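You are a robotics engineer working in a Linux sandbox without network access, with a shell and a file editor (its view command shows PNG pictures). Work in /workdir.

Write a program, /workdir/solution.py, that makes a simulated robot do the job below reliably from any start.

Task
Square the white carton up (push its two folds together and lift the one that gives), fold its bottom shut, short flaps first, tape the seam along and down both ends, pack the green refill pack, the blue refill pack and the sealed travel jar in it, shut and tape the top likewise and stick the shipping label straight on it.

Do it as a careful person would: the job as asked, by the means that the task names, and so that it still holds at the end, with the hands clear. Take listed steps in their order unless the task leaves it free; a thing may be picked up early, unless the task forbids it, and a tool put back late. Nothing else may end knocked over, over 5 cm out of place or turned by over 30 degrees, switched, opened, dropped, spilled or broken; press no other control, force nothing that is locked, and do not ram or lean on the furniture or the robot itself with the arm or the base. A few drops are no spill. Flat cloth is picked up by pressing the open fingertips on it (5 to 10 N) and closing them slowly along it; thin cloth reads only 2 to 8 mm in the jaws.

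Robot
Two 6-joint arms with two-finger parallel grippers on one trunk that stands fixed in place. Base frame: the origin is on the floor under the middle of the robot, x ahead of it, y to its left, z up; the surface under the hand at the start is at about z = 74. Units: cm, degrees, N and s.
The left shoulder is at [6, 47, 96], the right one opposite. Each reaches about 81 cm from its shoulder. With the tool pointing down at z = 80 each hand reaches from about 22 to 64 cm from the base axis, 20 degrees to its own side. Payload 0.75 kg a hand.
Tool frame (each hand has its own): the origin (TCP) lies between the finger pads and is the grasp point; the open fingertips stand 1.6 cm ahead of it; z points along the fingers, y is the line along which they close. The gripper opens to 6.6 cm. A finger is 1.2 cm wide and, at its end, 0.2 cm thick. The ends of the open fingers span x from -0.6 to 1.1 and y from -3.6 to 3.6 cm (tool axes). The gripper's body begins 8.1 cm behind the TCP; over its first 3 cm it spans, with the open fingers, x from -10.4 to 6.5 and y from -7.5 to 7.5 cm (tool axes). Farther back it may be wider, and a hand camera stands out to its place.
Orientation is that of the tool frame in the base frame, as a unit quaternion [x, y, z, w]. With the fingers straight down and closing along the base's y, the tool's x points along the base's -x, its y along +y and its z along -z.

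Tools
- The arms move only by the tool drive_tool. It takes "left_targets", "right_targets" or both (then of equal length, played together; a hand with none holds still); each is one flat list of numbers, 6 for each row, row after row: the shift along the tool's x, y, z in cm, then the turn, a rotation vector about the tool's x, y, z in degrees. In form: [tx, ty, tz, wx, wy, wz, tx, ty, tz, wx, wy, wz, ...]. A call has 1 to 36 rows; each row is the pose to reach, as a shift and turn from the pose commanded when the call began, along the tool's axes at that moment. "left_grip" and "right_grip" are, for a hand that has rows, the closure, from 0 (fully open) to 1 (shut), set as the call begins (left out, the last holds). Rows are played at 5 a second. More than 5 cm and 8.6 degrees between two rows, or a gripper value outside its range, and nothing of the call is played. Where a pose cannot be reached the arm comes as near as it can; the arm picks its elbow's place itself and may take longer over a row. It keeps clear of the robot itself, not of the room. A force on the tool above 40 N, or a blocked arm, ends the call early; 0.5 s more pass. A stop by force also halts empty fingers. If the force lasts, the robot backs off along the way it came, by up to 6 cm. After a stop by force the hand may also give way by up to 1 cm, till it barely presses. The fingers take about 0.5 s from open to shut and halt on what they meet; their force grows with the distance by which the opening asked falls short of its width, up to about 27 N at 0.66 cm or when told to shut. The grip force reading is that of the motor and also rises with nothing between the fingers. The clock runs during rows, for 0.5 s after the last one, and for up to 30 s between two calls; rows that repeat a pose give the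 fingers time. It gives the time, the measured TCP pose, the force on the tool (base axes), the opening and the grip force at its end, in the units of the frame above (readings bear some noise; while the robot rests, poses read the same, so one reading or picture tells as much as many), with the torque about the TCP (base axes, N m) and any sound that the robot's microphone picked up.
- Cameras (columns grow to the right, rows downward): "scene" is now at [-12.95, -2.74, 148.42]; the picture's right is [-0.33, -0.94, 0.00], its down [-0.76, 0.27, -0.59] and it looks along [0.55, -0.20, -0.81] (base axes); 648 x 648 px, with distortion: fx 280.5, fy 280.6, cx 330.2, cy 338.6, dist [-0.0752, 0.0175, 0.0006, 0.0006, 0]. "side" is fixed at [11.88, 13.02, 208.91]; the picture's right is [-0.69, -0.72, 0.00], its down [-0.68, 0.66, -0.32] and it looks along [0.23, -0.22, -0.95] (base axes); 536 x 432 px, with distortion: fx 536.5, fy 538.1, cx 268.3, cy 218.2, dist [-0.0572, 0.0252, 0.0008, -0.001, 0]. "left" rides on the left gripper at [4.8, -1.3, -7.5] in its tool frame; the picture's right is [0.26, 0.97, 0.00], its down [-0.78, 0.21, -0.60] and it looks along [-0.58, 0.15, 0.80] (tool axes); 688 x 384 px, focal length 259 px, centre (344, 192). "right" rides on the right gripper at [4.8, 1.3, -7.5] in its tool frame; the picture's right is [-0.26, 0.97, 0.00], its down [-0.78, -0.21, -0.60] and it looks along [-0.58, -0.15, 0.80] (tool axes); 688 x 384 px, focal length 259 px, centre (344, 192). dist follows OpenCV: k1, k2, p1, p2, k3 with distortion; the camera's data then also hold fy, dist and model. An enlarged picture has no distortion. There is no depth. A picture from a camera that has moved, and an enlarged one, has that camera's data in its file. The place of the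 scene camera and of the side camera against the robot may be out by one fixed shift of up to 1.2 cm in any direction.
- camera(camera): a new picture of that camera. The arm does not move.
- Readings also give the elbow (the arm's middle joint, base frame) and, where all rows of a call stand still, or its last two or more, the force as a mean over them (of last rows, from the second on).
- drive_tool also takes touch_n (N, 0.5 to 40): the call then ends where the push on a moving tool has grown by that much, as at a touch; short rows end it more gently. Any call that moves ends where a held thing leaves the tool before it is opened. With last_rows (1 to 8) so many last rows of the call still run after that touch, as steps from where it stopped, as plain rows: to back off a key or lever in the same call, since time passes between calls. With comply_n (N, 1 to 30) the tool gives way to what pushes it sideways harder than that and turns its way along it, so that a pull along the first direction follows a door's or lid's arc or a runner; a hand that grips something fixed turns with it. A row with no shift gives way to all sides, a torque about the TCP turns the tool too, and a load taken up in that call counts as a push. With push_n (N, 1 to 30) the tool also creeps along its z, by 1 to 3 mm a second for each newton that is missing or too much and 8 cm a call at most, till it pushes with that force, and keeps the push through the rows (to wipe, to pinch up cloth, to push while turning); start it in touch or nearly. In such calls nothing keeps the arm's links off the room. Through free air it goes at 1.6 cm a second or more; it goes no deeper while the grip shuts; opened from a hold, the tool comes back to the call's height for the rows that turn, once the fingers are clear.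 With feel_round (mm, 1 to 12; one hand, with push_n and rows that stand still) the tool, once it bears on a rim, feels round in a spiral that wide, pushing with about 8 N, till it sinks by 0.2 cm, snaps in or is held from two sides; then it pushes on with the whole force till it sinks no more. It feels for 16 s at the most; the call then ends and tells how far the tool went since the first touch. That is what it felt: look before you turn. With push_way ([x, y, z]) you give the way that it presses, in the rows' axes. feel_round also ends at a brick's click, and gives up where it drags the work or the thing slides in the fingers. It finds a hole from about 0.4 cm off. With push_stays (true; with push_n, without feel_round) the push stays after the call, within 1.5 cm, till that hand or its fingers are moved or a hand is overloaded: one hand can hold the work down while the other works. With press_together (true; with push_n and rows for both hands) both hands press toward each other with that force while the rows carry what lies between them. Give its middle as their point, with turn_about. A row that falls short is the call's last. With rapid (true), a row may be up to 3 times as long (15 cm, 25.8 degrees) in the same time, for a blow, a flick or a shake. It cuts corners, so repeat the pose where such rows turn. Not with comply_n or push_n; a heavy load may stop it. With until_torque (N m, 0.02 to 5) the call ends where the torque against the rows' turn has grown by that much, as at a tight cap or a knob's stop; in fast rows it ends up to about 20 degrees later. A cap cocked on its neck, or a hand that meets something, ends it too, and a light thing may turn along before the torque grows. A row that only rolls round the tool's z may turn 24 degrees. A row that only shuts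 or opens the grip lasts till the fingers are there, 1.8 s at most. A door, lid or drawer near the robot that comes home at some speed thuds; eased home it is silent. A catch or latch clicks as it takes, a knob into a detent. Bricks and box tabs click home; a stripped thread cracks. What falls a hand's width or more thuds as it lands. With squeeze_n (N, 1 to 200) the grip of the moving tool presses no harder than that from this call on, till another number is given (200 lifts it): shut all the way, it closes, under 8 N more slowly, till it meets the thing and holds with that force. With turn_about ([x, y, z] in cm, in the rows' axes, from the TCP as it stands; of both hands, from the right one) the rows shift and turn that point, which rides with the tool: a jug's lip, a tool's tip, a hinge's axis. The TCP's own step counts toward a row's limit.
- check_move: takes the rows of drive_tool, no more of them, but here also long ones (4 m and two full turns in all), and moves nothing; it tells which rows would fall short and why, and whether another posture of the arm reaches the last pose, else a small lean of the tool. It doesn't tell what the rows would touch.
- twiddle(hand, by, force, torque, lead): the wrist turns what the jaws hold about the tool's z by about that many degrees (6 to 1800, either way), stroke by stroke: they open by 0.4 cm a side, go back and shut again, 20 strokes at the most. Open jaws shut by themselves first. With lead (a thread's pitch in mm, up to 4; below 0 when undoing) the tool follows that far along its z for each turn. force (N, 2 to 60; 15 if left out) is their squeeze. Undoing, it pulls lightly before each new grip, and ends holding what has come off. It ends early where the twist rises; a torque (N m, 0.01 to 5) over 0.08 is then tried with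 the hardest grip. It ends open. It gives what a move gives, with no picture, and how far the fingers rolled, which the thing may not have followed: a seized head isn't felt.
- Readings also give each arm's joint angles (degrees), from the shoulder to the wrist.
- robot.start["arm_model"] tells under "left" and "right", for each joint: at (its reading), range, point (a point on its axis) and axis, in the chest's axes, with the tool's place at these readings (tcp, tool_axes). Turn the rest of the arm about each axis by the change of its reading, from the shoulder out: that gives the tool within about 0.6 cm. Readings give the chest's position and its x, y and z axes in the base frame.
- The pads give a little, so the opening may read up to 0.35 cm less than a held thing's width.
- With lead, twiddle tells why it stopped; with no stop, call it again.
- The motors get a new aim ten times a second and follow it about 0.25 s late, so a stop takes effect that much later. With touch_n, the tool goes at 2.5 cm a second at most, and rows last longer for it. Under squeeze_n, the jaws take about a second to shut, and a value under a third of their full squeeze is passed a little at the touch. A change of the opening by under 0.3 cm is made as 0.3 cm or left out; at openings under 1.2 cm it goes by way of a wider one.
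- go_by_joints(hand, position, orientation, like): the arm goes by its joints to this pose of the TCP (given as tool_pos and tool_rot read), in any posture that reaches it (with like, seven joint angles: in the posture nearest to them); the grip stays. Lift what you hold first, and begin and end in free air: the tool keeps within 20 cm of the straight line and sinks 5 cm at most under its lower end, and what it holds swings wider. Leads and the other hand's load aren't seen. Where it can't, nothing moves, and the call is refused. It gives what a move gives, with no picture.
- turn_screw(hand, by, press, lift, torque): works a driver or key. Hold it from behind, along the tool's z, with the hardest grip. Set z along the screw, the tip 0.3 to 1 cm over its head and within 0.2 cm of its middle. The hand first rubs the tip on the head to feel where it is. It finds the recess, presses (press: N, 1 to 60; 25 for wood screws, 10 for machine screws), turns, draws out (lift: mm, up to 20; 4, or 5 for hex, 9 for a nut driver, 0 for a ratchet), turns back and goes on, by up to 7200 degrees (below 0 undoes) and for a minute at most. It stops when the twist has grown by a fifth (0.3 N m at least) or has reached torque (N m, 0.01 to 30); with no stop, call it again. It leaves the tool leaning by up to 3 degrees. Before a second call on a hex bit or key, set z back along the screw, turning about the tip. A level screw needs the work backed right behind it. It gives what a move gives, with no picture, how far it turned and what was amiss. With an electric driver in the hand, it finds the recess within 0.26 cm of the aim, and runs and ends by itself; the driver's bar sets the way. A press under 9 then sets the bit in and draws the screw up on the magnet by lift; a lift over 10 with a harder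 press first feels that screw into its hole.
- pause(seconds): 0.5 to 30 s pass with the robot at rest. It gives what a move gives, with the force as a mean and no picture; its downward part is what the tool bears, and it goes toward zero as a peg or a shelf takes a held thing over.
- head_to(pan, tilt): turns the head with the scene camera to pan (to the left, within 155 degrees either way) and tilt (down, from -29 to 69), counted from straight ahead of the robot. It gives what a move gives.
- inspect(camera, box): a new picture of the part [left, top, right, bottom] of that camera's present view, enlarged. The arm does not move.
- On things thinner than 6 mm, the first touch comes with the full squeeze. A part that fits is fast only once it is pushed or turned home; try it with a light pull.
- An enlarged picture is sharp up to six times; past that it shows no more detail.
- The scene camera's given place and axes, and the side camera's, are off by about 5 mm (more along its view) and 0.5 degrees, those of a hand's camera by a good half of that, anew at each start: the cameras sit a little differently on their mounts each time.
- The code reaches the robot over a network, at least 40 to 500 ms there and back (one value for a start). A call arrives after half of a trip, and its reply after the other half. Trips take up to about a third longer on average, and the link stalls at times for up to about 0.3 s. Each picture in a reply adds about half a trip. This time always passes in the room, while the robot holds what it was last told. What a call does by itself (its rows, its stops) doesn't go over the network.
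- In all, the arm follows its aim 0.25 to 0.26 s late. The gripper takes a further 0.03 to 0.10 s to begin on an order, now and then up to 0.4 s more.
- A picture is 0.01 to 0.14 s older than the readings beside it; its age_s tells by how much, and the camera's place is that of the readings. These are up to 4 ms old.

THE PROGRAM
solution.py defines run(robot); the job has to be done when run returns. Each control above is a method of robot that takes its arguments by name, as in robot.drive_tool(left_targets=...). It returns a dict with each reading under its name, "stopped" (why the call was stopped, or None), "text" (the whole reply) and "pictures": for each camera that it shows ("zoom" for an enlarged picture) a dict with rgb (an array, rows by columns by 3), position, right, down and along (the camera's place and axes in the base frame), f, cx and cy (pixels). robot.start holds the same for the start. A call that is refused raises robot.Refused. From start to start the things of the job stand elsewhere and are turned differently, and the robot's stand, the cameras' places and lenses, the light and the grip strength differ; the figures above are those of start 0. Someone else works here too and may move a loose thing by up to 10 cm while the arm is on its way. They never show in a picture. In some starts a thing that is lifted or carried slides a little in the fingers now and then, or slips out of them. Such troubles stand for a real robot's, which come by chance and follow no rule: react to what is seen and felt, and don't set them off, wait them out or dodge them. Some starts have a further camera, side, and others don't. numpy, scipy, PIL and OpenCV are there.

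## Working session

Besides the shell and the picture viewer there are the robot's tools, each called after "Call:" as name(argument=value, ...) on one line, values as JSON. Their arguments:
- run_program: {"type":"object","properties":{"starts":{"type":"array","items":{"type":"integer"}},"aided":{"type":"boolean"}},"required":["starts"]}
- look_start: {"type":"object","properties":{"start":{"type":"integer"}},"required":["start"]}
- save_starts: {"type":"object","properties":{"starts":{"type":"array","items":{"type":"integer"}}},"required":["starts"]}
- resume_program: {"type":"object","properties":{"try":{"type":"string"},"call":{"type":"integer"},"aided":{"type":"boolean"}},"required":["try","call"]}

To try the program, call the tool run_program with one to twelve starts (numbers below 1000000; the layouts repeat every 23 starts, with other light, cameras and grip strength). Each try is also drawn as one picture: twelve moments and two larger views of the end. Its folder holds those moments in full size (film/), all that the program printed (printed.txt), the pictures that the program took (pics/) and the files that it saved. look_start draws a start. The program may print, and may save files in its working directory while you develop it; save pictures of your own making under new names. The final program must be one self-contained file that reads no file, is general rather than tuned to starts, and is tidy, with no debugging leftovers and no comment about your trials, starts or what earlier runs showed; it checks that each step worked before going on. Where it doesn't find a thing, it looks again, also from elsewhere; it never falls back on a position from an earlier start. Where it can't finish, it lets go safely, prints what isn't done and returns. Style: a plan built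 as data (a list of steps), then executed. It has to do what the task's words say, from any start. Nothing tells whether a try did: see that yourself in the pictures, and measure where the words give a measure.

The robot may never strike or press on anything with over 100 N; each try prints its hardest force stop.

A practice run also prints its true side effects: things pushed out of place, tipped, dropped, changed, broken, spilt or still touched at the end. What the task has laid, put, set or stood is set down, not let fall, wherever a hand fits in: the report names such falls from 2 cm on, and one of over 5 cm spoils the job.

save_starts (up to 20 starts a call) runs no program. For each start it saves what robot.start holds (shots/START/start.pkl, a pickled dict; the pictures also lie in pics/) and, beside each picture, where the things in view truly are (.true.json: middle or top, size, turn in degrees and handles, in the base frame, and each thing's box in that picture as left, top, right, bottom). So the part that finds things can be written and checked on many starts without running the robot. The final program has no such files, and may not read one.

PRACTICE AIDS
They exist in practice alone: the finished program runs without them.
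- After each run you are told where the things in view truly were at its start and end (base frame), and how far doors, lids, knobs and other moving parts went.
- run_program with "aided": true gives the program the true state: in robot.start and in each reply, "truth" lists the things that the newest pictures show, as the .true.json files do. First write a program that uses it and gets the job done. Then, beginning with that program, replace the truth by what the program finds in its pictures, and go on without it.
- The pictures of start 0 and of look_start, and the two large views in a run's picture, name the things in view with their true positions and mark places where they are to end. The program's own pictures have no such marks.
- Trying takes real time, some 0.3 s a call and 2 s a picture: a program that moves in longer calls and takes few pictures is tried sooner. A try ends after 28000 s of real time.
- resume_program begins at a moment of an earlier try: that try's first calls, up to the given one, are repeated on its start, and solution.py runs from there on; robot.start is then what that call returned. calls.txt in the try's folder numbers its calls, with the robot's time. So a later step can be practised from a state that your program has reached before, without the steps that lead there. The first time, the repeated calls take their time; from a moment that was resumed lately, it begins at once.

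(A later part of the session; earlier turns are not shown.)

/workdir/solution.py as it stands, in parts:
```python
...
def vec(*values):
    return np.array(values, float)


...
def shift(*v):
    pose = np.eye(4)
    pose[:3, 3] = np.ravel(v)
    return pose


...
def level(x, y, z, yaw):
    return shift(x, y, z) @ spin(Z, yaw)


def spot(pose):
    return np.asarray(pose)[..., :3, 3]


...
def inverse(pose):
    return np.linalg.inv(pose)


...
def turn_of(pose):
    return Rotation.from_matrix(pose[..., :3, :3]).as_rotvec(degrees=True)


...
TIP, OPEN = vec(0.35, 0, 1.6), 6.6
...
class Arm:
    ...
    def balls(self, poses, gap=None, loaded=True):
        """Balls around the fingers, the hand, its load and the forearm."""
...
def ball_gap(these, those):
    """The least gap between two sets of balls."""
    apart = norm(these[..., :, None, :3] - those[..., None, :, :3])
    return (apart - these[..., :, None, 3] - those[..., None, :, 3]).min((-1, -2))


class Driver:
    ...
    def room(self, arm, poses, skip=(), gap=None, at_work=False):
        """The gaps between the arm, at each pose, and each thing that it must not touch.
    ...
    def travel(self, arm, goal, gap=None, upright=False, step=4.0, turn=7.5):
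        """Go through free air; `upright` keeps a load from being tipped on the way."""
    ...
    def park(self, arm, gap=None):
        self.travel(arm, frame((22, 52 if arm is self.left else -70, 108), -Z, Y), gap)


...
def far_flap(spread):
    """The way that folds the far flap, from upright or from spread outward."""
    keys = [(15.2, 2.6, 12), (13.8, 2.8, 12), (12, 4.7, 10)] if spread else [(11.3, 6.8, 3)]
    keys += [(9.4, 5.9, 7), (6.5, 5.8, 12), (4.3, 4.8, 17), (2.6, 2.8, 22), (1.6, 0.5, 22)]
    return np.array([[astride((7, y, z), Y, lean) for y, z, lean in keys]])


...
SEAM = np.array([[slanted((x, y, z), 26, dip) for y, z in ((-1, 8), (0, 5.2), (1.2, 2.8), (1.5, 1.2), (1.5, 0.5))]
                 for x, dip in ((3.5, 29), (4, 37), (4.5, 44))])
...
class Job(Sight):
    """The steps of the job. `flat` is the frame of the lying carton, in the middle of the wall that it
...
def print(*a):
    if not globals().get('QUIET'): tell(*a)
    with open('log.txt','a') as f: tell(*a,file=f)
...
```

Call:
run_program(starts=[1220,1224,1231,1234,1235,1225,1241,1222,1230,1238], aided=true)

```text
start 1220: the program ran to its end; ended at 1572 s after 728 calls; force stops 0; side effects: none; picture: runs/158_start1220/film.png
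truly, at the start (base frame, cm): white carton middle [45.0, -17.5, 74.2], turned -90.0 degrees; refill pack middle [32.4, 14.5, 76.0], turned -110.0 degrees; white carton inside top [39.5, -17.5, 81.8], turned -90.0 degrees; refill pack middle [44.6, 3.4, 76.0], turned 100.0 degrees; sealed travel jar middle [43.1, 25.8, 79.1], turned 75.0 degrees; shipping label middle [55.0, 9.0, 81.5], turned -90.0 degrees; white carton left bottom flap middle [35.5, -14.0, 74.8], turned to 0.0 degrees (shut 90.0, open 0.0); white carton front bottom flap middle [35.1, -17.5, 74.2], turned to 0.0 degrees (shut 90.0, open 0.0); white carton left wall middle [45.0, -14.0, 74.8], turned to 2.0 degrees (shut 90.0, open 0.0); white carton back bottom flap middle [35.1, -32.5, 75.1], turned to 0.0 degrees (shut 90.0, open 0.0); white carton left top flap middle [54.5, -14.0, 74.8], turned to 0.0 degrees (shut 90.0, open 0.0); white carton back wall middle [45.0, -32.5, 75.1], turned to 178.0 degrees (shut 90.0, open 0.0); white carton front top flap middle [54.9, -17.5, 74.2], turned to 0.0 degrees (shut 90.0, open 0.0); label feeder middle [57.6, 9.0, 77.7], turned -90.0 degrees; white carton back top flap middle [54.9, -32.5, 75.1], turned to 0.0 degrees (shut 90.0, open 0.0)
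truly, at the end (base frame, cm): white carton middle [42.4, -12.9, 80.2], turned -91.0 degrees; refill pack middle [35.3, -6.5, 76.7], turned -5.0 degrees; refill pack middle [34.9, -20.4, 76.7], turned 3.0 degrees; sealed travel jar middle [36.4, -13.7, 79.5], turned 75.0 degrees; shipping label middle [37.5, -12.9, 86.5], turned 178.0 degrees; blue tape gun middle [44.3, -57.4, 76.9], turned 11.0 degrees
truly, parts that move: white carton left bottom flap turns from 90 (shut) to 0 (open) degrees: 0 at the start, 0 to 172 on the way, 89.7 at the end; white carton front bottom flap turns from 90 (shut) to 0 (open) degrees: 0 at the start, 0 to 90.9 on the way, 90 at the end; white carton left wall turns from 90 (shut) to 0 (open) degrees: 2 at the start, 2 to 135 on the way, 88.8 at the end; white carton back bottom flap turns from 90 (shut) to 0 (open) degrees: 0 at the start, -7.6 to 91.3 on the way, 90 at the end; white carton left top flap turns from 90 (shut) to 0 (open) degrees: 0 at the start, 0 to 161 on the way, 97.5 at the end; white carton back wall turns from 90 (shut) to 0 (open) degrees: 178 at the start, 45 to 178 on the way, 91.2 at the end; white carton front top flap turns from 90 (shut) to 0 (open) degrees: 0 at the start, -81.4 to 91 on the way, 90.7 at the end; white carton back top flap turns from 90 (shut) to 0 (open) degrees: 0 at the start, -1.6 to 90.7 on the way, 90.5 at the end
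end 728 The carton is packed, taped and labelled.

start 1224: the program ran to its end; ended at 1692 s after 772 calls; force stops 0; side effects: none; picture: runs/158_start1224/film.png
truly, at the start (base frame, cm): white carton middle [34.3, -11.2, 74.2], turned -75.0 degrees; refill pack middle [30.2, 9.3, 76.0], turned 61.0 degrees; white carton inside top [29.0, -12.6, 81.8], turned -75.0 degrees; refill pack middle [44.9, 11.0, 76.0], turned 69.0 degrees; sealed travel jar middle [34.4, 22.8, 79.1], turned 20.0 degrees; shipping label middle [58.3, 9.4, 81.5], turned -66.0 degrees; white carton left wall middle [33.5, -7.8, 74.8], turned to 2.0 degrees (shut 90.0, open 0.0); white carton left bottom flap middle [24.3, -10.2, 74.8], turned to 0.0 degrees (shut 90.0, open 0.0); white carton front bottom flap middle [24.8, -13.7, 74.2], turned to 0.0 degrees (shut 90.0, open 0.0); white carton left top flap middle [42.6, -5.5, 74.8], turned to 0.0 degrees (shut 90.0, open 0.0); white carton back wall middle [38.1, -25.8, 75.1], turned to 178.0 degrees (shut 90.0, open 0.0); white carton front top flap middle [43.9, -8.8, 74.2], turned to 0.0 degrees (shut 90.0, open 0.0); white carton back bottom flap middle [28.5, -28.2, 75.1], turned to 0.0 degrees (shut 90.0, open 0.0); white carton back top flap middle [47.7, -23.3, 75.1], turned to 0.0 degrees (shut 90.0, open 0.0); label feeder middle [60.6, 10.5, 77.7], turned -66.0 degrees
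truly, at the end (base frame, cm): white carton middle [43.5, -13.1, 80.2], turned -93.0 degrees; refill pack middle [37.1, -7.4, 76.7], turned -4.0 degrees; white carton inside top [35.9, -12.7, 74.8], turned -93.0 degrees; refill pack middle [37.1, -21.1, 76.7], turned -3.0 degrees; sealed travel jar middle [38.1, -13.6, 79.5], turned 20.0 degrees; shipping label middle [38.4, -12.9, 86.5], turned 177.0 degrees; blue tape gun middle [45.3, -52.6, 76.9], turned -4.0 degrees
truly, parts that move: white carton left wall turns from 90 (shut) to 0 (open) degrees: 2 at the start, 2 to 135 on the way, 89.4 at the end; white carton left bottom flap turns from 90 (shut) to 0 (open) degrees: 0 at the start, 0 to 172 on the way, 89.7 at the end; white carton front bottom flap turns from 90 (shut) to 0 (open) degrees: 0 at the start, -1.5 to 91.4 on the way, 90 at the end; white carton left top flap turns from 90 (shut) to 0 (open) degrees: 0 at the start, -1.5 to 172 on the way, 104.1 at the end; white carton back wall turns from 90 (shut) to 0 (open) degrees: 178 at the start, 45 to 178 on the way, 90.6 at the end; white carton front top flap turns from 90 (shut) to 0 (open) degrees: 0 at the start, -80.9 to 91.4 on the way, 91.1 at the end; white carton back bottom flap turns from 90 (shut) to 0 (open) degrees: 0 at the start, -4.5 to 91.6 on the way, 90 at the end; white carton back top flap turns from 90 (shut) to 0 (open) degrees: 0 at the start, -0.8 to 91.1 on the way, 90.8 at the end
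TROUBLE 21 shut_long_flaps () Trouble('the right arm was stopped on its way') [('shut_long_flaps', 1827), ('park', 460), ('travel', 452)] call 518
end 772 The carton is packed, taped and labelled.

start 1231: the program ran to its end; ended at 1498 s after 735 calls; force stops 0; side effects: none; picture: runs/158_start1231/film.png
truly, at the start (base frame, cm): white carton middle [40.0, -12.5, 74.2], turned -90.0 degrees; refill pack middle [26.2, 9.2, 76.0], turned 78.0 degrees; white carton inside top [34.5, -12.5, 81.8], turned -90.0 degrees; refill pack middle [37.0, 10.0, 76.0], turned -93.0 degrees; sealed travel jar middle [27.2, 27.3, 79.1], turned 106.0 degrees; shipping label middle [50.0, 14.0, 81.5], turned -90.0 degrees; white carton left bottom flap middle [30.5, -9.0, 74.8], turned to 0.0 degrees (shut 90.0, open 0.0); white carton left wall middle [40.0, -9.0, 74.8], turned to 2.0 degrees (shut 90.0, open 0.0); white carton front bottom flap middle [30.1, -12.5, 74.2], turned to 0.0 degrees (shut 90.0, open 0.0); white carton left top flap middle [49.5, -9.0, 74.8], turned to 0.0 degrees (shut 90.0, open 0.0); white carton back bottom flap middle [30.1, -27.5, 75.1], turned to 0.0 degrees (shut 90.0, open 0.0); white carton front top flap middle [49.9, -12.5, 74.2], turned to 0.0 degrees (shut 90.0, open 0.0); white carton back wall middle [40.0, -27.5, 75.1], turned to 178.0 degrees (shut 90.0, open 0.0); white carton back top flap middle [49.9, -27.5, 75.1], turned to 0.0 degrees (shut 90.0, open 0.0); label feeder middle [52.6, 14.0, 77.7], turned -90.0 degrees
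truly, at the end (base frame, cm): white carton middle [40.9, -9.1, 80.2], turned -89.0 degrees; refill pack middle [33.4, -3.1, 76.7], turned 1.0 degrees; white carton inside top [33.2, -9.3, 74.8], turned -89.0 degrees; refill pack middle [34.0, -17.1, 76.7], turned 7.0 degrees; sealed travel jar middle [35.1, -10.1, 79.5], turned 108.0 degrees; shipping label middle [35.9, -9.4, 86.4], turned -179.0 degrees; blue tape gun middle [39.4, -52.6, 76.9], turned 10.0 degrees
truly, parts that move: white carton left bottom flap turns from 90 (shut) to 0 (open) degrees: 0 at the start, 0 to 172 on the way, 89.7 at the end; white carton left wall turns from 90 (shut) to 0 (open) degrees: 2 at the start, 2 to 135 on the way, 89.6 at the end; white carton front bottom flap turns from 90 (shut) to 0 (open) degrees: 0 at the start, 0 to 91.5 on the way, 90 at the end; white carton left top flap turns from 90 (shut) to 0 (open) degrees: 0 at the start, -1.2 to 163.8 on the way, 103.8 at the end; white carton back bottom flap turns from 90 (shut) to 0 (open) degrees: 0 at the start, -7.6 to 91.6 on the way, 90 at the end; white carton front top flap turns from 90 (shut) to 0 (open) degrees: 0 at the start, -81.2 to 91.6 on the way, 91.1 at the end; white carton back wall turns from 90 (shut) to 0 (open) degrees: 178 at the start, 45 to 178 on the way, 90.4 at the end; white carton back top flap turns from 90 (shut) to 0 (open) degrees: 0 at the start, -1.2 to 91.4 on the way, 91 at the end
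TROUBLE 21 shut_long_flaps () Trouble('the right arm was stopped on its way') [('shut_long_flaps', 1827), ('park', 460), ('travel', 452)] call 495
end 735 The carton is packed, taped and labelled.

start 1234: the program ran to its end; ended at 1658 s after 754 calls; force stops 0; side effects: refill pack was let fall 3 cm into its place; picture: runs/158_start1234/film.png
truly, at the start (base frame, cm): white carton middle [38.3, -19.7, 74.2], turned -82.0 degrees; refill pack middle [45.5, 21.0, 76.0], turned -43.0 degrees; white carton inside top [32.9, -20.4, 81.8], turned -82.0 degrees; refill pack middle [35.3, 3.9, 76.0], turned -94.0 degrees; sealed travel jar middle [32.3, 18.9, 79.1], turned 94.0 degrees; shipping label middle [56.8, 2.4, 81.5], turned -106.0 degrees; white carton left bottom flap middle [28.4, -17.5, 74.8], turned to 0.0 degrees (shut 90.0, open 0.0); white carton left wall middle [37.8, -16.2, 74.8], turned to 2.0 degrees (shut 90.0, open 0.0); white carton front bottom flap middle [28.5, -21.1, 74.2], turned to 0.0 degrees (shut 90.0, open 0.0); white carton left top flap middle [47.2, -14.9, 74.8], turned to 0.0 degrees (shut 90.0, open 0.0); white carton front top flap middle [48.1, -18.3, 74.2], turned to 0.0 degrees (shut 90.0, open 0.0); white carton back bottom flap middle [30.6, -35.9, 75.1], turned to 0.0 degrees (shut 90.0, open 0.0); white carton back wall middle [40.4, -34.5, 75.1], turned to 178.0 degrees (shut 90.0, open 0.0); label feeder middle [59.3, 1.7, 77.7], turned -106.0 degrees; white carton back top flap middle [50.2, -33.2, 75.1], turned to 0.0 degrees (shut 90.0, open 0.0)
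truly, at the end (base frame, cm): white carton middle [43.5, -12.8, 80.2], turned -93.0 degrees; refill pack middle [35.1, -6.1, 76.7], turned 2.0 degrees; refill pack middle [36.9, -20.0, 76.7], turned 2.0 degrees; sealed travel jar middle [38.2, -12.8, 79.5], turned 94.0 degrees; shipping label middle [38.8, -13.2, 86.5], turned 178.0 degrees; blue tape gun middle [44.3, -60.1, 76.9], turned 2.0 degrees
truly, parts that move: white carton left bottom flap turns from 90 (shut) to 0 (open) degrees: 0 at the start, 0 to 172 on the way, 89.7 at the end; white carton left wall turns from 90 (shut) to 0 (open) degrees: 2 at the start, 2 to 135 on the way, 87.4 at the end; white carton front bottom flap turns from 90 (shut) to 0 (open) degrees: 0 at the start, -1.5 to 90.6 on the way, 90 at the end; white carton left top flap turns from 90 (shut) to 0 (open) degrees: 0 at the start, 0 to 161.4 on the way, 96.7 at the end; white carton front top flap turns from 90 (shut) to 0 (open) degrees: 0 at the start, -87.6 to 90.6 on the way, 90.5 at the end; white carton back bottom flap turns from 90 (shut) to 0 (open) degrees: 0 at the start, -8.3 to 90.9 on the way, 90 at the end; white carton back wall turns from 90 (shut) to 0 (open) degrees: 178 at the start, 45 to 178 on the way, 92.6 at the end; white carton back top flap turns from 90 (shut) to 0 (open) degrees: 0 at the start, -1.7 to 90.5 on the way, 90.4 at the end
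TROUBLE 2 clear_goods () Trouble('the green pack has slipped out of the hand') [('travel', 450), ('play', 2526), ('play', 320)] call 87
TROUBLE 21 shut_long_flaps () Trouble('the right arm was stopped on its way') [('shut_long_flaps', 1827), ('park', 460), ('travel', 452)] call 507
end 754 The carton is packed, taped and labelled.

start 1235: the program ran to its end; ended at 1481 s after 693 calls; force stops 0; side effects: none; picture: runs/158_start1235/film.png
truly, at the start (base frame, cm): white carton middle [40.5, -11.3, 74.2], turned -81.0 degrees; refill pack middle [32.1, 13.5, 76.0], turned -77.0 degrees; white carton inside top [35.1, -12.1, 81.8], turned -81.0 degrees; refill pack middle [44.0, 13.0, 76.0], turned -51.0 degrees; sealed travel jar middle [36.9, 30.3, 79.1], turned 163.0 degrees; shipping label middle [58.4, 15.1, 81.5], turned -108.0 degrees; white carton left bottom flap middle [30.6, -9.3, 74.8], turned to 0.0 degrees (shut 90.0, open 0.0); white carton front bottom flap middle [30.7, -12.8, 74.2], turned to 0.0 degrees (shut 90.0, open 0.0); white carton left wall middle [40.0, -7.8, 74.8], turned to 2.0 degrees (shut 90.0, open 0.0); white carton back bottom flap middle [33.0, -27.6, 75.1], turned to 0.0 degrees (shut 90.0, open 0.0); white carton back wall middle [42.8, -26.1, 75.1], turned to 178.0 degrees (shut 90.0, open 0.0); white carton left top flap middle [49.3, -6.4, 74.8], turned to 0.0 degrees (shut 90.0, open 0.0); white carton front top flap middle [50.3, -9.8, 74.2], turned to 0.0 degrees (shut 90.0, open 0.0); white carton back top flap middle [52.6, -24.6, 75.1], turned to 0.0 degrees (shut 90.0, open 0.0); label feeder middle [60.9, 14.3, 77.7], turned -108.0 degrees
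truly, at the end (base frame, cm): white carton middle [42.4, -12.5, 80.2], turned -91.0 degrees; refill pack middle [35.3, -5.8, 76.7], turned -5.0 degrees; white carton inside top [34.7, -12.4, 74.8], turned -91.0 degrees; refill pack middle [36.1, -19.6, 76.7], turned 6.0 degrees; sealed travel jar middle [37.0, -12.9, 79.5], turned 163.0 degrees; shipping label middle [37.4, -13.0, 86.5], turned 180.0 degrees
truly, parts that move: white carton left bottom flap turns from 90 (shut) to 0 (open) degrees: 0 at the start, 0 to 172 on the way, 89.7 at the end; white carton front bottom flap turns from 90 (shut) to 0 (open) degrees: 0 at the start, 0 to 90.6 on the way, 90 at the end; white carton left wall turns from 90 (shut) to 0 (open) degrees: 2 at the start, 2 to 135 on the way, 87.4 at the end; white carton back bottom flap turns from 90 (shut) to 0 (open) degrees: 0 at the start, -8.3 to 90.9 on the way, 90 at the end; white carton back wall turns from 90 (shut) to 0 (open) degrees: 178 at the start, 45 to 178 on the way, 92.6 at the end; white carton left top flap turns from 90 (shut) to 0 (open) degrees: 0 at the start, 0 to 161.3 on the way, 96.8 at the end; white carton front top flap turns from 90 (shut) to 0 (open) degrees: 0 at the start, -82.3 to 90.5 on the way, 90.5 at the end; white carton back top flap turns from 90 (shut) to 0 (open) degrees: 0 at the start, -1.9 to 90.6 on the way, 90.3 at the end
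end 693 The carton is packed, taped and labelled.

start 1225: the program ran to its end; ended at 961 s after 433 calls; force stops 0; side effects: none; picture: runs/158_start1225/film.png
truly, at the start (base frame, cm): refill pack middle [32.7, -15.0, 76.0], turned -104.0 degrees; white carton inside top [48.2, -18.2, 81.8], turned -92.0 degrees; refill pack middle [31.2, -0.3, 76.0], turned -91.0 degrees; sealed travel jar middle [32.5, 17.5, 79.1], turned 90.0 degrees; shipping label middle [52.8, 2.6, 81.5], turned -59.0 degrees; white carton back bottom flap middle [43.1, -33.0, 75.1], turned to 0.0 degrees (shut 90.0, open 0.0); white carton front bottom flap middle [43.8, -18.0, 74.2], turned to 0.0 degrees (shut 90.0, open 0.0); white carton left bottom flap middle [44.3, -14.5, 74.8], turned to 0.0 degrees (shut 90.0, open 0.0); white carton back wall middle [53.0, -33.4, 75.1], turned to 178.0 degrees (shut 90.0, open 0.0); label feeder middle [55.0, 3.9, 77.7], turned -59.0 degrees; white carton left wall middle [53.8, -14.9, 74.8], turned to 2.0 degrees (shut 90.0, open 0.0); white carton back top flap middle [62.9, -33.8, 75.1], turned to 0.0 degrees (shut 90.0, open 0.0); white carton front top flap middle [63.5, -18.9, 74.2], turned to 0.0 degrees (shut 90.0, open 0.0); white carton left top flap middle [63.3, -15.3, 74.8], turned to 0.0 degrees (shut 90.0, open 0.0)
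truly, at the end (base frame, cm): white carton middle [42.8, 3.1, 86.7], turned -108.0 degrees; refill pack middle [33.8, 27.7, 76.0], turned 180.0 degrees; white carton inside top [38.9, 4.4, 78.3], turned -108.0 degrees; refill pack middle [48.3, 33.8, 76.0], turned -1.0 degrees; sealed travel jar middle [60.0, 30.1, 79.1], turned 91.0 degrees; shipping label middle [52.8, 2.6, 81.5], turned -59.0 degrees; white carton left top flap middle [35.5, 17.1, 91.4], turned to -0.9 degrees (shut 90.0, open 0.0)
truly, parts that move: white carton back bottom flap turns from 90 (shut) to 0 (open) degrees: 0 at the start, -6 to 90.9 on the way, 90.4 at the end; white carton front bottom flap turns from 90 (shut) to 0 (open) degrees: 0 at the start, 0 to 90.7 on the way, 90.5 at the end; white carton left bottom flap turns from 90 (shut) to 0 (open) degrees: 0 at the start, 0 to 172 on the way, 97.2 at the end; white carton back wall turns from 90 (shut) to 0 (open) degrees: 178 at the start, 45 to 178 on the way, 91.6 at the end; white carton left wall turns from 90 (shut) to 0 (open) degrees: 2 at the start, 2 to 135 on the way, 88.4 at the end; white carton back top flap turns from 90 (shut) to 0 (open) degrees: 0 at the start, -2 to 12.4 on the way, -1.1 at the end; white carton front top flap turns from 90 (shut) to 0 (open) degrees: 0 at the start, -53.8 to 4.5 on the way, -18.2 at the end; white carton left top flap turns from 90 (shut) to 0 (open) degrees: 0 at the start, -1.9 to 1.1 on the way, -0.9 at the end
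TROUBLE 16 spread_flap () Trouble('the carton is not to be seen') [('spread_flap', 2187), ('see_standing', 2555), ('see_standing', 1160)] call 387
TROUBLE 16 spread_flap () Trouble('the carton is not to be seen') [('follow_standing', 1167), ('see_standing', 2555), ('see_standing', 1160)] call 398
TROUBLE 16 spread_flap () Trouble('the carton is not to be seen') [('follow_standing', 1167), ('see_standing', 2555), ('see_standing', 1160)] call 411
TROUBLE 16 spread_flap () Trouble('the carton is not to be seen') [('follow_standing', 1167), ('see_standing', 2555), ('see_standing', 1160)] call 424
end 433 Not done: spread its far flap; pack the green refill pack; pack the blue refill pack; pack the trave

start 1241: the program ran to its end; ended at 1668 s after 698 calls; force stops 0; side effects: none; picture: runs/158_start1241/film.png
truly, at the start (base frame, cm): white carton middle [42.1, -14.7, 74.2], turned -85.0 degrees; refill pack middle [31.9, 12.3, 76.0], turned -68.0 degrees; white carton inside top [36.7, -15.2, 81.8], turned -85.0 degrees; refill pack middle [43.1, 13.0, 76.0], turned -95.0 degrees; sealed travel jar middle [45.4, 26.3, 79.1], turned 179.0 degrees; shipping label middle [53.7, 14.9, 81.5], turned -110.0 degrees; white carton left bottom flap middle [32.4, -12.1, 74.8], turned to 0.0 degrees (shut 90.0, open 0.0); white carton front bottom flap middle [32.3, -15.6, 74.2], turned to 0.0 degrees (shut 90.0, open 0.0); label feeder middle [56.1, 14.0, 77.7], turned -110.0 degrees; white carton left wall middle [41.8, -11.2, 74.8], turned to 2.0 degrees (shut 90.0, open 0.0); white carton back bottom flap middle [33.7, -30.5, 75.1], turned to 0.0 degrees (shut 90.0, open 0.0); white carton back wall middle [43.5, -29.6, 75.1], turned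 to 178.0 degrees (shut 90.0, open 0.0); white carton left top flap middle [51.3, -10.3, 74.8], turned to 0.0 degrees (shut 90.0, open 0.0); white carton front top flap middle [52.0, -13.8, 74.2], turned to 0.0 degrees (shut 90.0, open 0.0); white carton back top flap middle [53.4, -28.7, 75.1], turned to 0.0 degrees (shut 90.0, open 0.0)
truly, at the end (base frame, cm): white carton middle [40.1, -13.9, 80.2], turned -94.0 degrees; refill pack middle [33.6, -6.5, 76.7], turned -6.0 degrees; white carton inside top [32.4, -13.4, 74.8], turned -94.0 degrees; refill pack middle [33.3, -20.6, 76.7], turned -179.0 degrees; sealed travel jar middle [34.5, -13.4, 79.5], turned 176.0 degrees; shipping label middle [35.3, -13.7, 86.4], turned 176.0 degrees
truly, parts that move: white carton left bottom flap turns from 90 (shut) to 0 (open) degrees: 0 at the start, 0 to 172 on the way, 89.7 at the end; white carton front bottom flap turns from 90 (shut) to 0 (open) degrees: 0 at the start, 0 to 91.5 on the way, 90 at the end; white carton left wall turns from 90 (shut) to 0 (open) degrees: 2 at the start, 2 to 135 on the way, 89.7 at the end; white carton back bottom flap turns from 90 (shut) to 0 (open) degrees: 0 at the start, -7.9 to 91.6 on the way, 90 at the end; white carton back wall turns from 90 (shut) to 0 (open) degrees: 178 at the start, 45 to 178 on the way, 90.3 at the end; white carton left top flap turns from 90 (shut) to 0 (open) degrees: 0 at the start, -1.5 to 161.1 on the way, 100.7 at the end; white carton front top flap turns from 90 (shut) to 0 (open) degrees: 0 at the start, -83.5 to 91.3 on the way, 91 at the end; white carton back top flap turns from 90 (shut) to 0 (open) degrees: 0 at the start, -2 to 91.2 on the way, 90.8 at the end
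end 698 The carton is packed, taped and labelled.

start 1222: the program ran to its end; ended at 1432 s after 730 calls; force stops 0; side effects: none; picture: runs/158_start1222/film.png
truly, at the start (base frame, cm): white carton middle [35.8, -19.6, 74.2], turned -62.0 degrees; refill pack middle [25.8, 7.2, 76.0], turned -91.0 degrees; white carton inside top [30.9, -22.2, 81.8], turned -62.0 degrees; refill pack middle [38.8, 6.8, 76.0], turned -30.0 degrees; sealed travel jar middle [35.7, 29.3, 79.1], turned -63.0 degrees; shipping label middle [51.6, 11.4, 81.5], turned -92.0 degrees; white carton left wall middle [34.1, -16.5, 74.8], turned to 2.0 degrees (shut 90.0, open 0.0); white carton left bottom flap middle [25.7, -21.0, 74.8], turned to 0.0 degrees (shut 90.0, open 0.0); white carton left top flap middle [42.5, -12.1, 74.8], turned to 0.0 degrees (shut 90.0, open 0.0); white carton front bottom flap middle [27.0, -24.3, 74.2], turned to 0.0 degrees (shut 90.0, open 0.0); white carton front top flap middle [44.5, -15.0, 74.2], turned to 0.0 degrees (shut 90.0, open 0.0); label feeder middle [54.2, 11.3, 77.7], turned -92.0 degrees; white carton back wall middle [42.8, -32.9, 75.1], turned to 178.0 degrees (shut 90.0, open 0.0); white carton back bottom flap middle [34.1, -37.5, 75.1], turned to 0.0 degrees (shut 90.0, open 0.0); white carton back top flap middle [51.5, -28.2, 75.1], turned to 0.0 degrees (shut 90.0, open 0.0)
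truly, at the end (base frame, cm): white carton middle [40.7, -14.0, 80.2], turned -96.0 degrees; refill pack middle [34.4, -7.2, 76.7], turned -7.0 degrees; white carton inside top [33.1, -13.1, 74.8], turned -96.0 degrees; refill pack middle [33.0, -21.5, 76.7], turned -4.0 degrees; sealed travel jar middle [34.9, -14.3, 79.5], turned -65.0 degrees; shipping label middle [36.1, -13.9, 86.5], turned 175.0 degrees; blue tape gun middle [41.5, -54.1, 76.9], turned 18.0 degrees
truly, parts that move: white carton left wall turns from 90 (shut) to 0 (open) degrees: 2 at the start, 2 to 135 on the way, 88.9 at the end; white carton left bottom flap turns from 90 (shut) to 0 (open) degrees: 0 at the start, 0 to 172 on the way, 89.7 at the end; white carton left top flap turns from 90 (shut) to 0 (open) degrees: 0 at the start, 0 to 161.6 on the way, 97.8 at the end; white carton front bottom flap turns from 90 (shut) to 0 (open) degrees: 0 at the start, 0 to 90.9 on the way, 90 at the end; white carton front top flap turns from 90 (shut) to 0 (open) degrees: 0 at the start, -84.5 to 91 on the way, 90.6 at the end; white carton back wall turns from 90 (shut) to 0 (open) degrees: 178 at the start, 45 to 178 on the way, 91.1 at the end; white carton back bottom flap turns from 90 (shut) to 0 (open) degrees: 0 at the start, -6.4 to 91.3 on the way, 90 at the end; white carton back top flap turns from 90 (shut) to 0 (open) degrees: 0 at the start, -4 to 90.8 on the way, 90.2 at the end
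end 730 The carton is packed, taped and labelled.

start 1230: the program ran to its end; ended at 1484 s after 730 calls; force stops 0; side effects: none; picture: runs/158_start1230/film.png
truly, at the start (base frame, cm): white carton middle [43.4, -14.4, 74.2], turned -58.0 degrees; refill pack middle [31.0, 13.0, 76.0], turned -87.0 degrees; white carton inside top [38.8, -17.3, 81.8], turned -58.0 degrees; refill pack middle [41.4, 11.3, 76.0], turned -112.0 degrees; sealed travel jar middle [37.3, 26.9, 79.1], turned 25.0 degrees; shipping label middle [54.6, 11.3, 81.5], turned -80.0 degrees; white carton left bottom flap middle [33.5, -16.4, 74.8], turned to 0.0 degrees (shut 90.0, open 0.0); white carton front bottom flap middle [35.0, -19.6, 74.2], turned to 0.0 degrees (shut 90.0, open 0.0); white carton left wall middle [41.5, -11.4, 74.8], turned to 2.0 degrees (shut 90.0, open 0.0); white carton left top flap middle [49.6, -6.4, 74.8], turned to 0.0 degrees (shut 90.0, open 0.0); white carton front top flap middle [51.8, -9.2, 74.2], turned to 0.0 degrees (shut 90.0, open 0.0); white carton back bottom flap middle [43.0, -32.3, 75.1], turned to 0.0 degrees (shut 90.0, open 0.0); white carton back wall middle [51.3, -27.1, 75.1], turned to 178.0 degrees (shut 90.0, open 0.0); white carton back top flap middle [59.7, -21.9, 75.1], turned to 0.0 degrees (shut 90.0, open 0.0); label feeder middle [57.1, 11.8, 77.7], turned -80.0 degrees
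truly, at the end (base frame, cm): white carton middle [42.2, -12.8, 80.2], turned -91.0 degrees; refill pack middle [35.2, -5.5, 76.7], turned -5.0 degrees; refill pack middle [34.6, -19.6, 76.7], turned 4.0 degrees; sealed travel jar middle [36.4, -12.9, 79.5], turned 23.0 degrees; shipping label middle [37.3, -12.7, 86.5], turned 179.0 degrees
truly, parts that move: white carton left bottom flap turns from 90 (shut) to 0 (open) degrees: 0 at the start, 0 to 172 on the way, 89.7 at the end; white carton front bottom flap turns from 90 (shut) to 0 (open) degrees: 0 at the start, -1.5 to 91.4 on the way, 90 at the end; white carton left wall turns from 90 (shut) to 0 (open) degrees: 2 at the start, 2 to 135 on the way, 89.5 at the end; white carton left top flap turns from 90 (shut) to 0 (open) degrees: 0 at the start, -0.9 to 160.6 on the way, 98.1 at the end; white carton front top flap turns from 90 (shut) to 0 (open) degrees: 0 at the start, -79.5 to 91 on the way, 90.8 at the end; white carton back bottom flap turns from 90 (shut) to 0 (open) degrees: 0 at the start, -3.6 to 91.5 on the way, 90 at the end; white carton back wall turns from 90 (shut) to 0 (open) degrees: 178 at the start, 45 to 178 on the way, 90.5 at the end; white carton back top flap turns from 90 (shut) to 0 (open) degrees: 0 at the start, -2.7 to 90.9 on the way, 90.5 at the end
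end 730 The carton is packed, taped and labelled.

start 1238: the program ran to its end; ended at 1498 s after 731 calls; force stops 0; side effects: none; picture: runs/158_start1238/film.png
truly, at the start (base frame, cm): white carton middle [41.1, -24.4, 74.2], turned -88.0 degrees; refill pack middle [29.1, 13.2, 76.0], turned -68.0 degrees; white carton inside top [35.6, -24.5, 81.8], turned -88.0 degrees; refill pack middle [24.8, -4.4, 76.0], turned 132.0 degrees; sealed travel jar middle [51.0, 10.7, 79.1], turned 162.0 degrees; shipping label middle [48.6, -3.2, 81.5], turned -82.0 degrees; label feeder middle [51.1, -2.9, 77.7], turned -82.0 degrees; white carton back wall middle [41.5, -39.4, 75.1], turned to 178.0 degrees (shut 90.0, open 0.0); white carton left wall middle [41.0, -20.9, 74.8], turned to 2.0 degrees (shut 90.0, open 0.0); white carton back top flap middle [51.4, -39.1, 75.1], turned to 0.0 degrees (shut 90.0, open 0.0); white carton front top flap middle [51.0, -24.1, 74.2], turned to 0.0 degrees (shut 90.0, open 0.0); white carton left top flap middle [50.5, -20.6, 74.8], turned to 0.0 degrees (shut 90.0, open 0.0); white carton back bottom flap middle [31.6, -39.6, 75.1], turned to 0.0 degrees (shut 90.0, open 0.0); white carton front bottom flap middle [31.2, -24.7, 74.2], turned to 0.0 degrees (shut 90.0, open 0.0); white carton left bottom flap middle [31.5, -21.1, 74.8], turned to 0.0 degrees (shut 90.0, open 0.0); leaflet middle [74.1, -28.2, 87.3], turned -80.0 degrees
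truly, at the end (base frame, cm): white carton middle [43.2, -20.9, 80.2], turned -67.0 degrees; refill pack middle [33.7, -17.8, 76.7], turned 23.0 degrees; white carton inside top [36.1, -23.9, 74.8], turned -67.0 degrees; refill pack middle [40.0, -30.6, 76.7], turned -150.0 degrees; sealed travel jar middle [38.1, -24.1, 79.5], turned -175.0 degrees; shipping label middle [38.8, -23.3, 86.5], turned -157.0 degrees; blue tape gun middle [45.1, -64.2, 76.9], turned -8.0 degrees
truly, parts that move: white carton back wall turns from 90 (shut) to 0 (open) degrees: 178 at the start, 45 to 178 on the way, 91.2 at the end; white carton left wall turns from 90 (shut) to 0 (open) degrees: 2 at the start, 2 to 135 on the way, 88.8 at the end; white carton back top flap turns from 90 (shut) to 0 (open) degrees: 0 at the start, -1.7 to 90.8 on the way, 90.2 at the end; white carton front top flap turns from 90 (shut) to 0 (open) degrees: 0 at the start, -82.2 to 91 on the way, 90.7 at the end; white carton left top flap turns from 90 (shut) to 0 (open) degrees: 0 at the start, -1.5 to 161 on the way, 98 at the end; white carton back bottom flap turns from 90 (shut) to 0 (open) degrees: 0 at the start, -6.5 to 91.3 on the way, 90 at the end; white carton front bottom flap turns from 90 (shut) to 0 (open) degrees: 0 at the start, -1.5 to 90.9 on the way, 90 at the end; white carton left bottom flap turns from 90 (shut) to 0 (open) degrees: 0 at the start, 0 to 172 on the way, 89.7 at the end
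end 731 The carton is packed, taped and labelled.
```

```bash
cd /workdir; awk '/^#14/{p=1} p{print}' runs/158_start1225/log.txt | cut -c1-220 | head -40; ls runs/158_start1225 | tail -30 | tr '\n' ' '; grep "^edge" runs/158_start1225/log.txt
```

```text
#14 check_tape done: call 358 t=753 cpu 3 margin 0.9 rss 366
   v62 taped (31.1 -13.0 93.7 y-89) q 0.72 10.5 
   v63 taped (31.1 -13.1 93.7 y-89) q 0.73 10.5  || box [-0.2  0.5 -0.3] y1 t2 bbf=90 fbf=90
   v64 carried q 0.54 [-0.8  0.5  0. ] [-0.5 -0.   1.4] true (array([-1.2,  0.5,  0.3]), array([ 1.3, -0.1, 57. ]))
   v65 top (35.8 5.4 86.3 y-110) sh 90 [ 1. -0.  0.  1.] q 0.54 
#15 turn_over done: call 375 t=804 cpu 6 margin 1.4 rss 366
   v66 top (35.8 5.4 86.3 y-109) sh 90 [ 1. -0.  0.  1.] q 0.53 true (36.1 5.7 y-110) z 86.2 tilt 0 sh 88 btf=1 ftf=0 ltf=0 rtf=0
   v67 top (35.8 5.4 86.3 y-109) sh 90 [  1.  -0.   0. -30.] q 0.14 
TROUBLE 16 spread_flap () Trouble('the carton is not to be seen') [('spread_flap', 2187), ('see_standing', 2555), ('see_standing', 1160)] call 387
   at l tip [ 21.7  51.9 106.6] err [ 0.  -0.1  0.2] F [6.1 1.8 3.4] w 4.99 ease 7.0
   at r tip [ 21.9 -70.3 106.2] err [ 0.2 -0.3 -0.2] F [ 3.7 -5.8  3.1] w 2.5 ease 8.3
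Could not spread its far flap: the carton is not to be seen.
   withdrawn right
   withdrawn left
   v69 top (35.8 5.4 86.3 y-109) sh 90 [  1.  -0.   0. -30.] q 0.18 
   v70 top (35.8 5.4 86.3 y-109) sh 90 [  1.  -0.   0. -30.] q 0.15 true (32.0 6.4 y-108) z 88.4 tilt 36 sh 88 btf=-1 ftf=-20 ltf=-1 rtf=0
TROUBLE 16 spread_flap () Trouble('the carton is not to be seen') [('follow_standing', 1167), ('see_standing', 2555), ('see_standing', 1160)] call 398
   at l tip [28.6  9.  97.5] err [-0.3  0.2  0.3] F [-5.2  4.9 -1.2] w 4.99 ease 13.8
   at r tip [38.1  3.2 96.9] err [-0.2 -0.2 -0.3] F [-6.8 -9.7 -0.4] w 0.0 ease 4.6
Could not spread its far flap: the carton is not to be seen.
   withdrawn right
   withdrawn left
   v72 top (35.8 5.4 86.3 y-109) sh 90 [  1.  -0.   0. -30.] q 0.21 
   v73 top (35.8 5.4 86.3 y-109) sh 90 [  1.  -0.   0. -30.] q 0.12 true (32.1 6.4 y-108) z 88.4 tilt 35 sh 88 btf=-1 ftf=-18 ltf=-1 rtf=0
TROUBLE 16 spread_flap () Trouble('the carton is not to be seen') [('follow_standing', 1167), ('see_standing', 2555), ('see_standing', 1160)] call 411
   at l tip [28.9  9.2 97.4] err [-0.   0.4  0.1] F [-4.9  5.5 -0.4] w 4.99 ease 13.9
   at r tip [38.   3.3 97.1] err [-0.2 -0.1 -0.2] F [-6.6 -8.9 -0.4] w 0.0 ease 4.6
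Could not spread its far flap: the carton is not to be seen.
   withdrawn right
   withdrawn left
   v75 top (35.8 5.4 86.3 y-109) sh 90 [  1.  -0.   0. -30.] q 0.18 
   v76 top (35.8 5.4 86.3 y-109) sh 90 [  1.  -0.   0. -30.] q 0.15 true (32.1 6.4 y-108) z 88.4 tilt 35 sh 88 btf=-1 ftf=-17 ltf=-1 rtf=0
TROUBLE 16 spread_flap () Trouble('the carton is not to be seen') [('follow_standing', 1167), ('see_standing', 2555), ('see_standing', 1160)] call 424
   at l tip [28.6  9.1 97.4] err [-0.2  0.3  0.1] F [-4.1  5.7 -0.4] w 4.99 ease 14.0
   at r tip [38.1  3.3 96.8] err [-0.1 -0.1 -0.5] F [ -7.  -10.   -1.5] w 0.0 ease 4.7
Could not spread its far flap: the carton is not to be seen.
   withdrawn right
   withdrawn left
   v78 top (35.8 5.4 86.3 y-109) sh 90 [  1.  -0.   0. -30.] q 0.18 
Not done: spread its far flap; pack the green refill pack; pack the blue refill pack; pack the travel jar; fold the short flaps of the top; shut and tape the top; stick the label on; have the label sit straight
v064_carried.pkl v064_carried.png v065_top.pkl v065_top.png v066_top.pkl v066_top.png v067_top.pkl v067_top.png v068_trouble.pkl v068_trouble.png v069_top.pkl v069_top.png v070_top.pkl v070_top.png v071_trouble.pkl v071_trouble.png v072_top.pkl v072_top.png v073_top.pkl v073_top.png v074_trouble.pkl v074_trouble.png v075_top.pkl v075_top.png v076_top.pkl v076_top.png v077_trouble.pkl v077_trouble.png v078_top.pkl v078_top.png edge 24.2 39.2 gun (70.0 -68.8 76.9 y-5) label (52.0 2.2 81.5 y30) ['(32.0 -15.2 76.0 y-104)', '(30.6 -0.5 76.0 y-92)', '(32.1 17.1 79.1 y0)']
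edge 24.4 39.4 gun (70.5 -69.1 76.9 y-5) label (52.3 2.2 81.5 y30) ['(32.2 -15.2 76.0 y-104)', '(30.7 -0.6 76.0 y-91)', '(32.2 17.2 79.1 y0)']
```

```bash
cd /workdir; for s in 1224 1231 1234; do awk '/^#20/{p=1} p{print} /^#21/{p=0}' runs/158_start$s/log.txt | cut -c1-200; done
```

```text
#20 fold_short_flaps done: call 495 t=1106 cpu 11 margin 0.4 rss 360
   v88 top (33.6 -13.2 86.3 y-91) sh 90 [103.  92.  -3. -40.] q 0.61 true (33.4 -13.3 y-91) z 86.2 tilt 0 sh 90 btf=0 ftf=-41 ltf=103 rtf=98
   v89 top (33.6 -13.5 86.3 y-91) sh 90 [103.  92.  -1.  92.] q 0.61 true (33.2 -13.6 y-92) z 86.2 tilt 0 sh 90 btf=1 ftf=91 ltf=103 rtf=101
   v90 top (33.1 -13.4 86.3 y-90) sh 90 [103.  92.  48.  92.] q 0.68 true (33.2 -13.6 y-92) z 86.2 tilt 0 sh 90 btf=46 ftf=91 ltf=103 rtf=101
   [516 drive_tool]  ["left hand out of reach, approached as far as the arm can: row 7 (row 7: the arm would meet the robot's body; s"]
   [517 drive_tool] row 4 (left hand): the arm was blocked (hand on something outside); th []
   [518 drive_tool] row 2 (left hand): the arm was blocked (hand on something outside); th []
TROUBLE 21 shut_long_flaps () Trouble('the right arm was stopped on its way') [('shut_long_flaps', 1827), ('park', 460), ('travel', 452)] call 518
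   at l tip [ 35.  -18.1  87. ] err [-0.3 -0.2  0. ] F [-2.   8.5 15.7] w 0.0 ease 0.6
   at r tip [ 37.9 -21.   85.8] err [0. 0. 0.] F [-2.3 -0.2 -0.5] w 6.55 ease 9.9
Could not shut and tape the top: the right arm was stopped on its way.
   [521 drive_tool] row 1 (left hand): the arm was blocked (hand on something outside); th []
   [522 drive_tool] row 1 (left hand): the arm was blocked (hand on something outside); th []
   WITHDRAW right Trouble('the right arm was stopped on its way') [('withdraw', 2389), ('park', 460), ('travel', 452)]
   withdrawn left
   withdrawn right
   v92 taped (33.1 -13.4 86.3 y-90) q 0.08 -10.5 
   v93 top (32.3 -12.4 86.3 y-97) sh 90 [103.  92.  45.  54.] q 0.64 
   v94 top (32.3 -12.5 86.3 y-97) sh 90 [103.  92.  45.  54.] q 0.63 true (32.0 -12.7 y-97) z 86.2 tilt 0 sh 90 btf=49 ftf=54 ltf=103 rtf=98
   v95 top (36.5 -12.8 86.3 y-90) sh 90 [103.  92.  45.  54.] q 0.55 
   v96 top (36.5 -12.8 86.3 y-90) sh 90 [103.  92.  45.  54.] q 0.60 true (36.2 -13.1 y-91) z 86.2 tilt 0 sh 90 btf=49 ftf=53 ltf=103 rtf=98
   v97 top (36.2 -12.9 86.3 y-91) sh 90 [103.  92.  40.  74.] q 0.65 true (35.8 -13.2 y-92) z 86.2 tilt 0 sh 90 btf=49 ftf=91 ltf=103 rtf=100
   v98 top (36.1 -12.8 86.3 y-92) sh 90 [103.  92.  35.  74.] q 0.51 true (35.8 -13.2 y-92) z 86.2 tilt 0 sh 90 btf=51 ftf=91 ltf=103 rtf=101
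   v99 top (35.9 -13.1 86.3 y-92) sh 90 [103.  92.  88.  74.] q 0.47 true (35.6 -13.3 y-93) z 86.2 tilt 0 sh 90 btf=87 ftf=91 ltf=104 rtf=101
#21 shut_long_flaps done: call 567 t=1282 cpu 9 margin 1.8 rss 360
#20 fold_short_flaps done: call 474 t=976 cpu 7 margin 0.2 rss 369
   v84 top (32.8 -12.9 86.3 y-90) sh 90 [ 89.  93.   0. -46.] q 0.55 true (33.4 -12.9 y-91) z 86.2 tilt 0 sh 90 btf=0 ftf=-40 ltf=98 rtf=98
   v85 top (32.6 -13.2 86.3 y-92) sh 90 [89. 93.  2. 91.] q 0.61 true (33.0 -13.2 y-92) z 86.2 tilt 0 sh 90 btf=1 ftf=90 ltf=99 rtf=98
   v86 top (32.3 -13.2 86.3 y-91) sh 90 [89. 93. 52. 91.] q 0.65 true (33.0 -13.2 y-92) z 86.2 tilt 0 sh 90 btf=46 ftf=90 ltf=99 rtf=98
   [493 drive_tool]  ["left hand out of reach, approached as far as the arm can: row 9 (row 9: the arm would meet the robot's body; s"]
   [494 drive_tool] row 6 (left hand): the arm was blocked (hand on something outside); th []
   [495 drive_tool] row 1 (left hand): the arm was blocked (hand on something outside); th []
TROUBLE 21 shut_long_flaps () Trouble('the right arm was stopped on its way') [('shut_long_flaps', 1827), ('park', 460), ('travel', 452)] call 495
   at l tip [ 34.3 -18.1  86.9] err [-0.1 -0.2 -0. ] F [-1.8  5.  15.6] w 0.0 ease 0.9
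   at r tip [ 36.7 -21.6  89.6] err [ 0. -0.  0.] F [-3.7 -1.9 -1.8] w 6.6 ease 9.4
Could not shut and tape the top: the right arm was stopped on its way.
   [499 drive_tool] row 4 (left hand): the arm was blocked (hand on something outside); th []
   WITHDRAW right Trouble('the right arm was stopped on its way') [('withdraw', 2389), ('park', 460), ('travel', 452)]
   withdrawn left
   withdrawn right
   v88 taped (32.3 -13.2 86.3 y-91) q 0.07 -10.5 
   v89 top (31.4 -11.9 86.3 y-97) sh 90 [89. 93. 49. 53.] q 0.66 
   v90 top (31.4 -11.9 86.3 y-97) sh 90 [89. 93. 49. 53.] q 0.68 true (31.8 -11.9 y-97) z 86.2 tilt 0 sh 90 btf=49 ftf=53 ltf=98 rtf=98
   v91 top (33.0 -8.4 86.3 y-84) sh 90 [89. 93. 49. 53.] q 0.53 
   v92 top (33.1 -8.5 86.3 y-84) sh 90 [89. 93. 49. 53.] q 0.56 true (33.4 -8.4 y-84) z 86.2 tilt 0 sh 90 btf=49 ftf=53 ltf=98 rtf=98
   v93 top (32.7 -8.8 86.3 y-86) sh 90 [89. 93. 53. 81.] q 0.56 true (33.1 -8.6 y-85) z 86.2 tilt 0 sh 90 btf=49 ftf=90 ltf=99 rtf=98
   v94 top (32.2 -8.6 86.3 y-84) sh 90 [89. 93. 35. 81.] q 0.57 true (33.1 -8.6 y-85) z 86.2 tilt 0 sh 90 btf=50 ftf=90 ltf=99 rtf=98
   v95 top (32.6 -9.2 86.3 y-86) sh 90 [89. 93. 88. 81.] q 0.48 true (33.0 -9.0 y-87) z 86.2 tilt 0 sh 90 btf=88 ftf=91 ltf=110 rtf=107
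#21 shut_long_flaps done: call 540 t=1139 cpu 9 margin 1.7 rss 380
#20 fold_short_flaps done: call 487 t=1079 cpu 5 margin 0.3 rss 394
   v86 top (32.9 -12.9 86.3 y-91) sh 90 [ 97.  99.   0. -32.] q 0.41 true (32.7 -12.7 y-92) z 86.2 tilt 0 sh 88 btf=0 ftf=-44 ltf=96 rtf=97
   v87 top (32.6 -13.6 86.3 y-92) sh 90 [97. 99.  1. 89.] q 0.59 true (32.5 -13.1 y-93) z 86.2 tilt 0 sh 87 btf=1 ftf=90 ltf=96 rtf=97
   v88 top (32.3 -13.6 86.3 y-92) sh 90 [97. 99. 54. 89.] q 0.52 true (32.5 -13.1 y-93) z 86.2 tilt 0 sh 87 btf=44 ftf=90 ltf=96 rtf=97
   [505 drive_tool]  ["left hand out of reach, approached as far as the arm can: row 7 (row 7: the arm would meet the robot's body; s"]
   [506 drive_tool] row 5 (left hand): the arm was blocked (hand on something outside); th []
   [507 drive_tool] row 2 (left hand): the arm was blocked (hand on something outside); th []
TROUBLE 21 shut_long_flaps () Trouble('the right arm was stopped on its way') [('shut_long_flaps', 1827), ('park', 460), ('travel', 452)] call 507
   at l tip [ 34.3 -18.3  86.9] err [-0.1 -0.2  0. ] F [-1.7  6.9 16.8] w 0.0 ease 0.9
   at r tip [ 36.7 -21.7  88.2] err [0. 0. 0.] F [-5.8 -3.5 -1.2] w 6.56 ease 10.0
Could not shut and tape the top: the right arm was stopped on its way.
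   [510 drive_tool] row 1 (left hand): the arm was blocked (hand on something outside); th []
   [511 drive_tool] row 1 (left hand): the arm was blocked (hand on something outside); th []
   WITHDRAW right Trouble('the right arm was stopped on its way') [('withdraw', 2389), ('park', 460), ('travel', 452)]
   withdrawn left
   withdrawn right
   v90 taped (32.3 -13.6 86.3 y-92) q 0.07 -10.5 
   v91 top (31.5 -12.4 86.3 y-97) sh 90 [97. 99. 53. 52.] q 0.51 
   v92 top (31.5 -12.4 86.3 y-97) sh 90 [97. 99. 53. 52.] q 0.51 true (31.4 -11.9 y-97) z 86.2 tilt 0 sh 87 btf=48 ftf=53 ltf=96 rtf=97
   v93 top (36.6 -12.7 86.3 y-88) sh 90 [97. 99. 53. 52.] q 0.47 
   v94 top (36.7 -12.5 86.3 y-89) sh 90 [97. 99. 53. 52.] q 0.51 true (36.4 -12.4 y-89) z 86.2 tilt 0 sh 87 btf=48 ftf=53 ltf=96 rtf=97
   v95 top (36.5 -13.1 86.3 y-90) sh 90 [97. 99. 42. 86.] q 0.40 true (36.2 -12.6 y-90) z 86.2 tilt 0 sh 87 btf=48 ftf=90 ltf=96 rtf=97
   v96 top (35.8 -12.9 86.3 y-87) sh 90 [97. 99. 35. 86.] q 0.40 true (36.2 -12.6 y-90) z 86.2 tilt 0 sh 87 btf=51 ftf=90 ltf=96 rtf=97
   v97 top (36.0 -13.3 86.3 y-89) sh 90 [97. 99. 88. 86.] q 0.39 true (36.0 -12.7 y-91) z 86.2 tilt 0 sh 87 btf=88 ftf=90 ltf=99 rtf=97
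#21 shut_long_flaps done: call 554 t=1254 cpu 10 margin 1.8 rss 394
```

```bash
cd /workdir; cat > tmp/pr.py <<'EOF'
def run(robot):
    np.set_printoptions(precision=1,suppress=True,linewidth=170)
    j=Job(robot); d=j.driver; L,R=d.arms
    d.blocks={'unseen': [(shift(45, -15, 78), vec(40, 70, 6.5)), (shift(78, -20, 87), vec(20, 40, 14))]}
    for a in d.arms: d.park(a,OPEN)
    def chk(arm,poses):
        rows=inverse(arm.sent)@np.array(poses)
        t=robot.check_move(**{arm.name+'_targets':np.hstack([spot(rows),turn_of(rows)]).ravel().tolist()})['text']
        return t
    top=level(32.5,-13.4,86.3,-92)
    d.travel(L,shift(3*Z)@top@SEAM[1,0],0)
    for v in range(3):
        for x in (32.5,31.5,30.5):
            top=level(x,-13.4,86.3,-92)
            w=top@SEAM[v]; ways=[*w,*[shift(-s*Z)@w[-1] for s in (1,2,3,4)]]
            t=chk(L,ways); print(v,x,d.room(L,np.array(ways[4:]),gap=0)[:,:2].min(1),t[:260].replace('\n',' '))
    print('with right')
    up=shift(9*Z); top=up@level(34.5,-13.4,86.3,-92)
    d.travel(L,shift(3*Z)@top@shift(0,-8,0)@SEAM[1,0],0)
    d.travel(R,top@far_flap(False)[0,-1],OPEN)
    for v in range(3):
        for dx in (0,1,2):
            w=top@shift(dx,0,0)@SEAM[v]; ways=np.array([*w,*[shift(-s*Z)@w[-1] for s in (1,2,3,4)]])
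            t=chk(L,ways); print(v,dx,ball_gap(L.balls(ways,0),R.balls(R.pose)),t[:260].replace('\n',' '))
EOF
cat src/[a-f]*.py tmp/pr.py > solution.py
```

```text
(no output)
```

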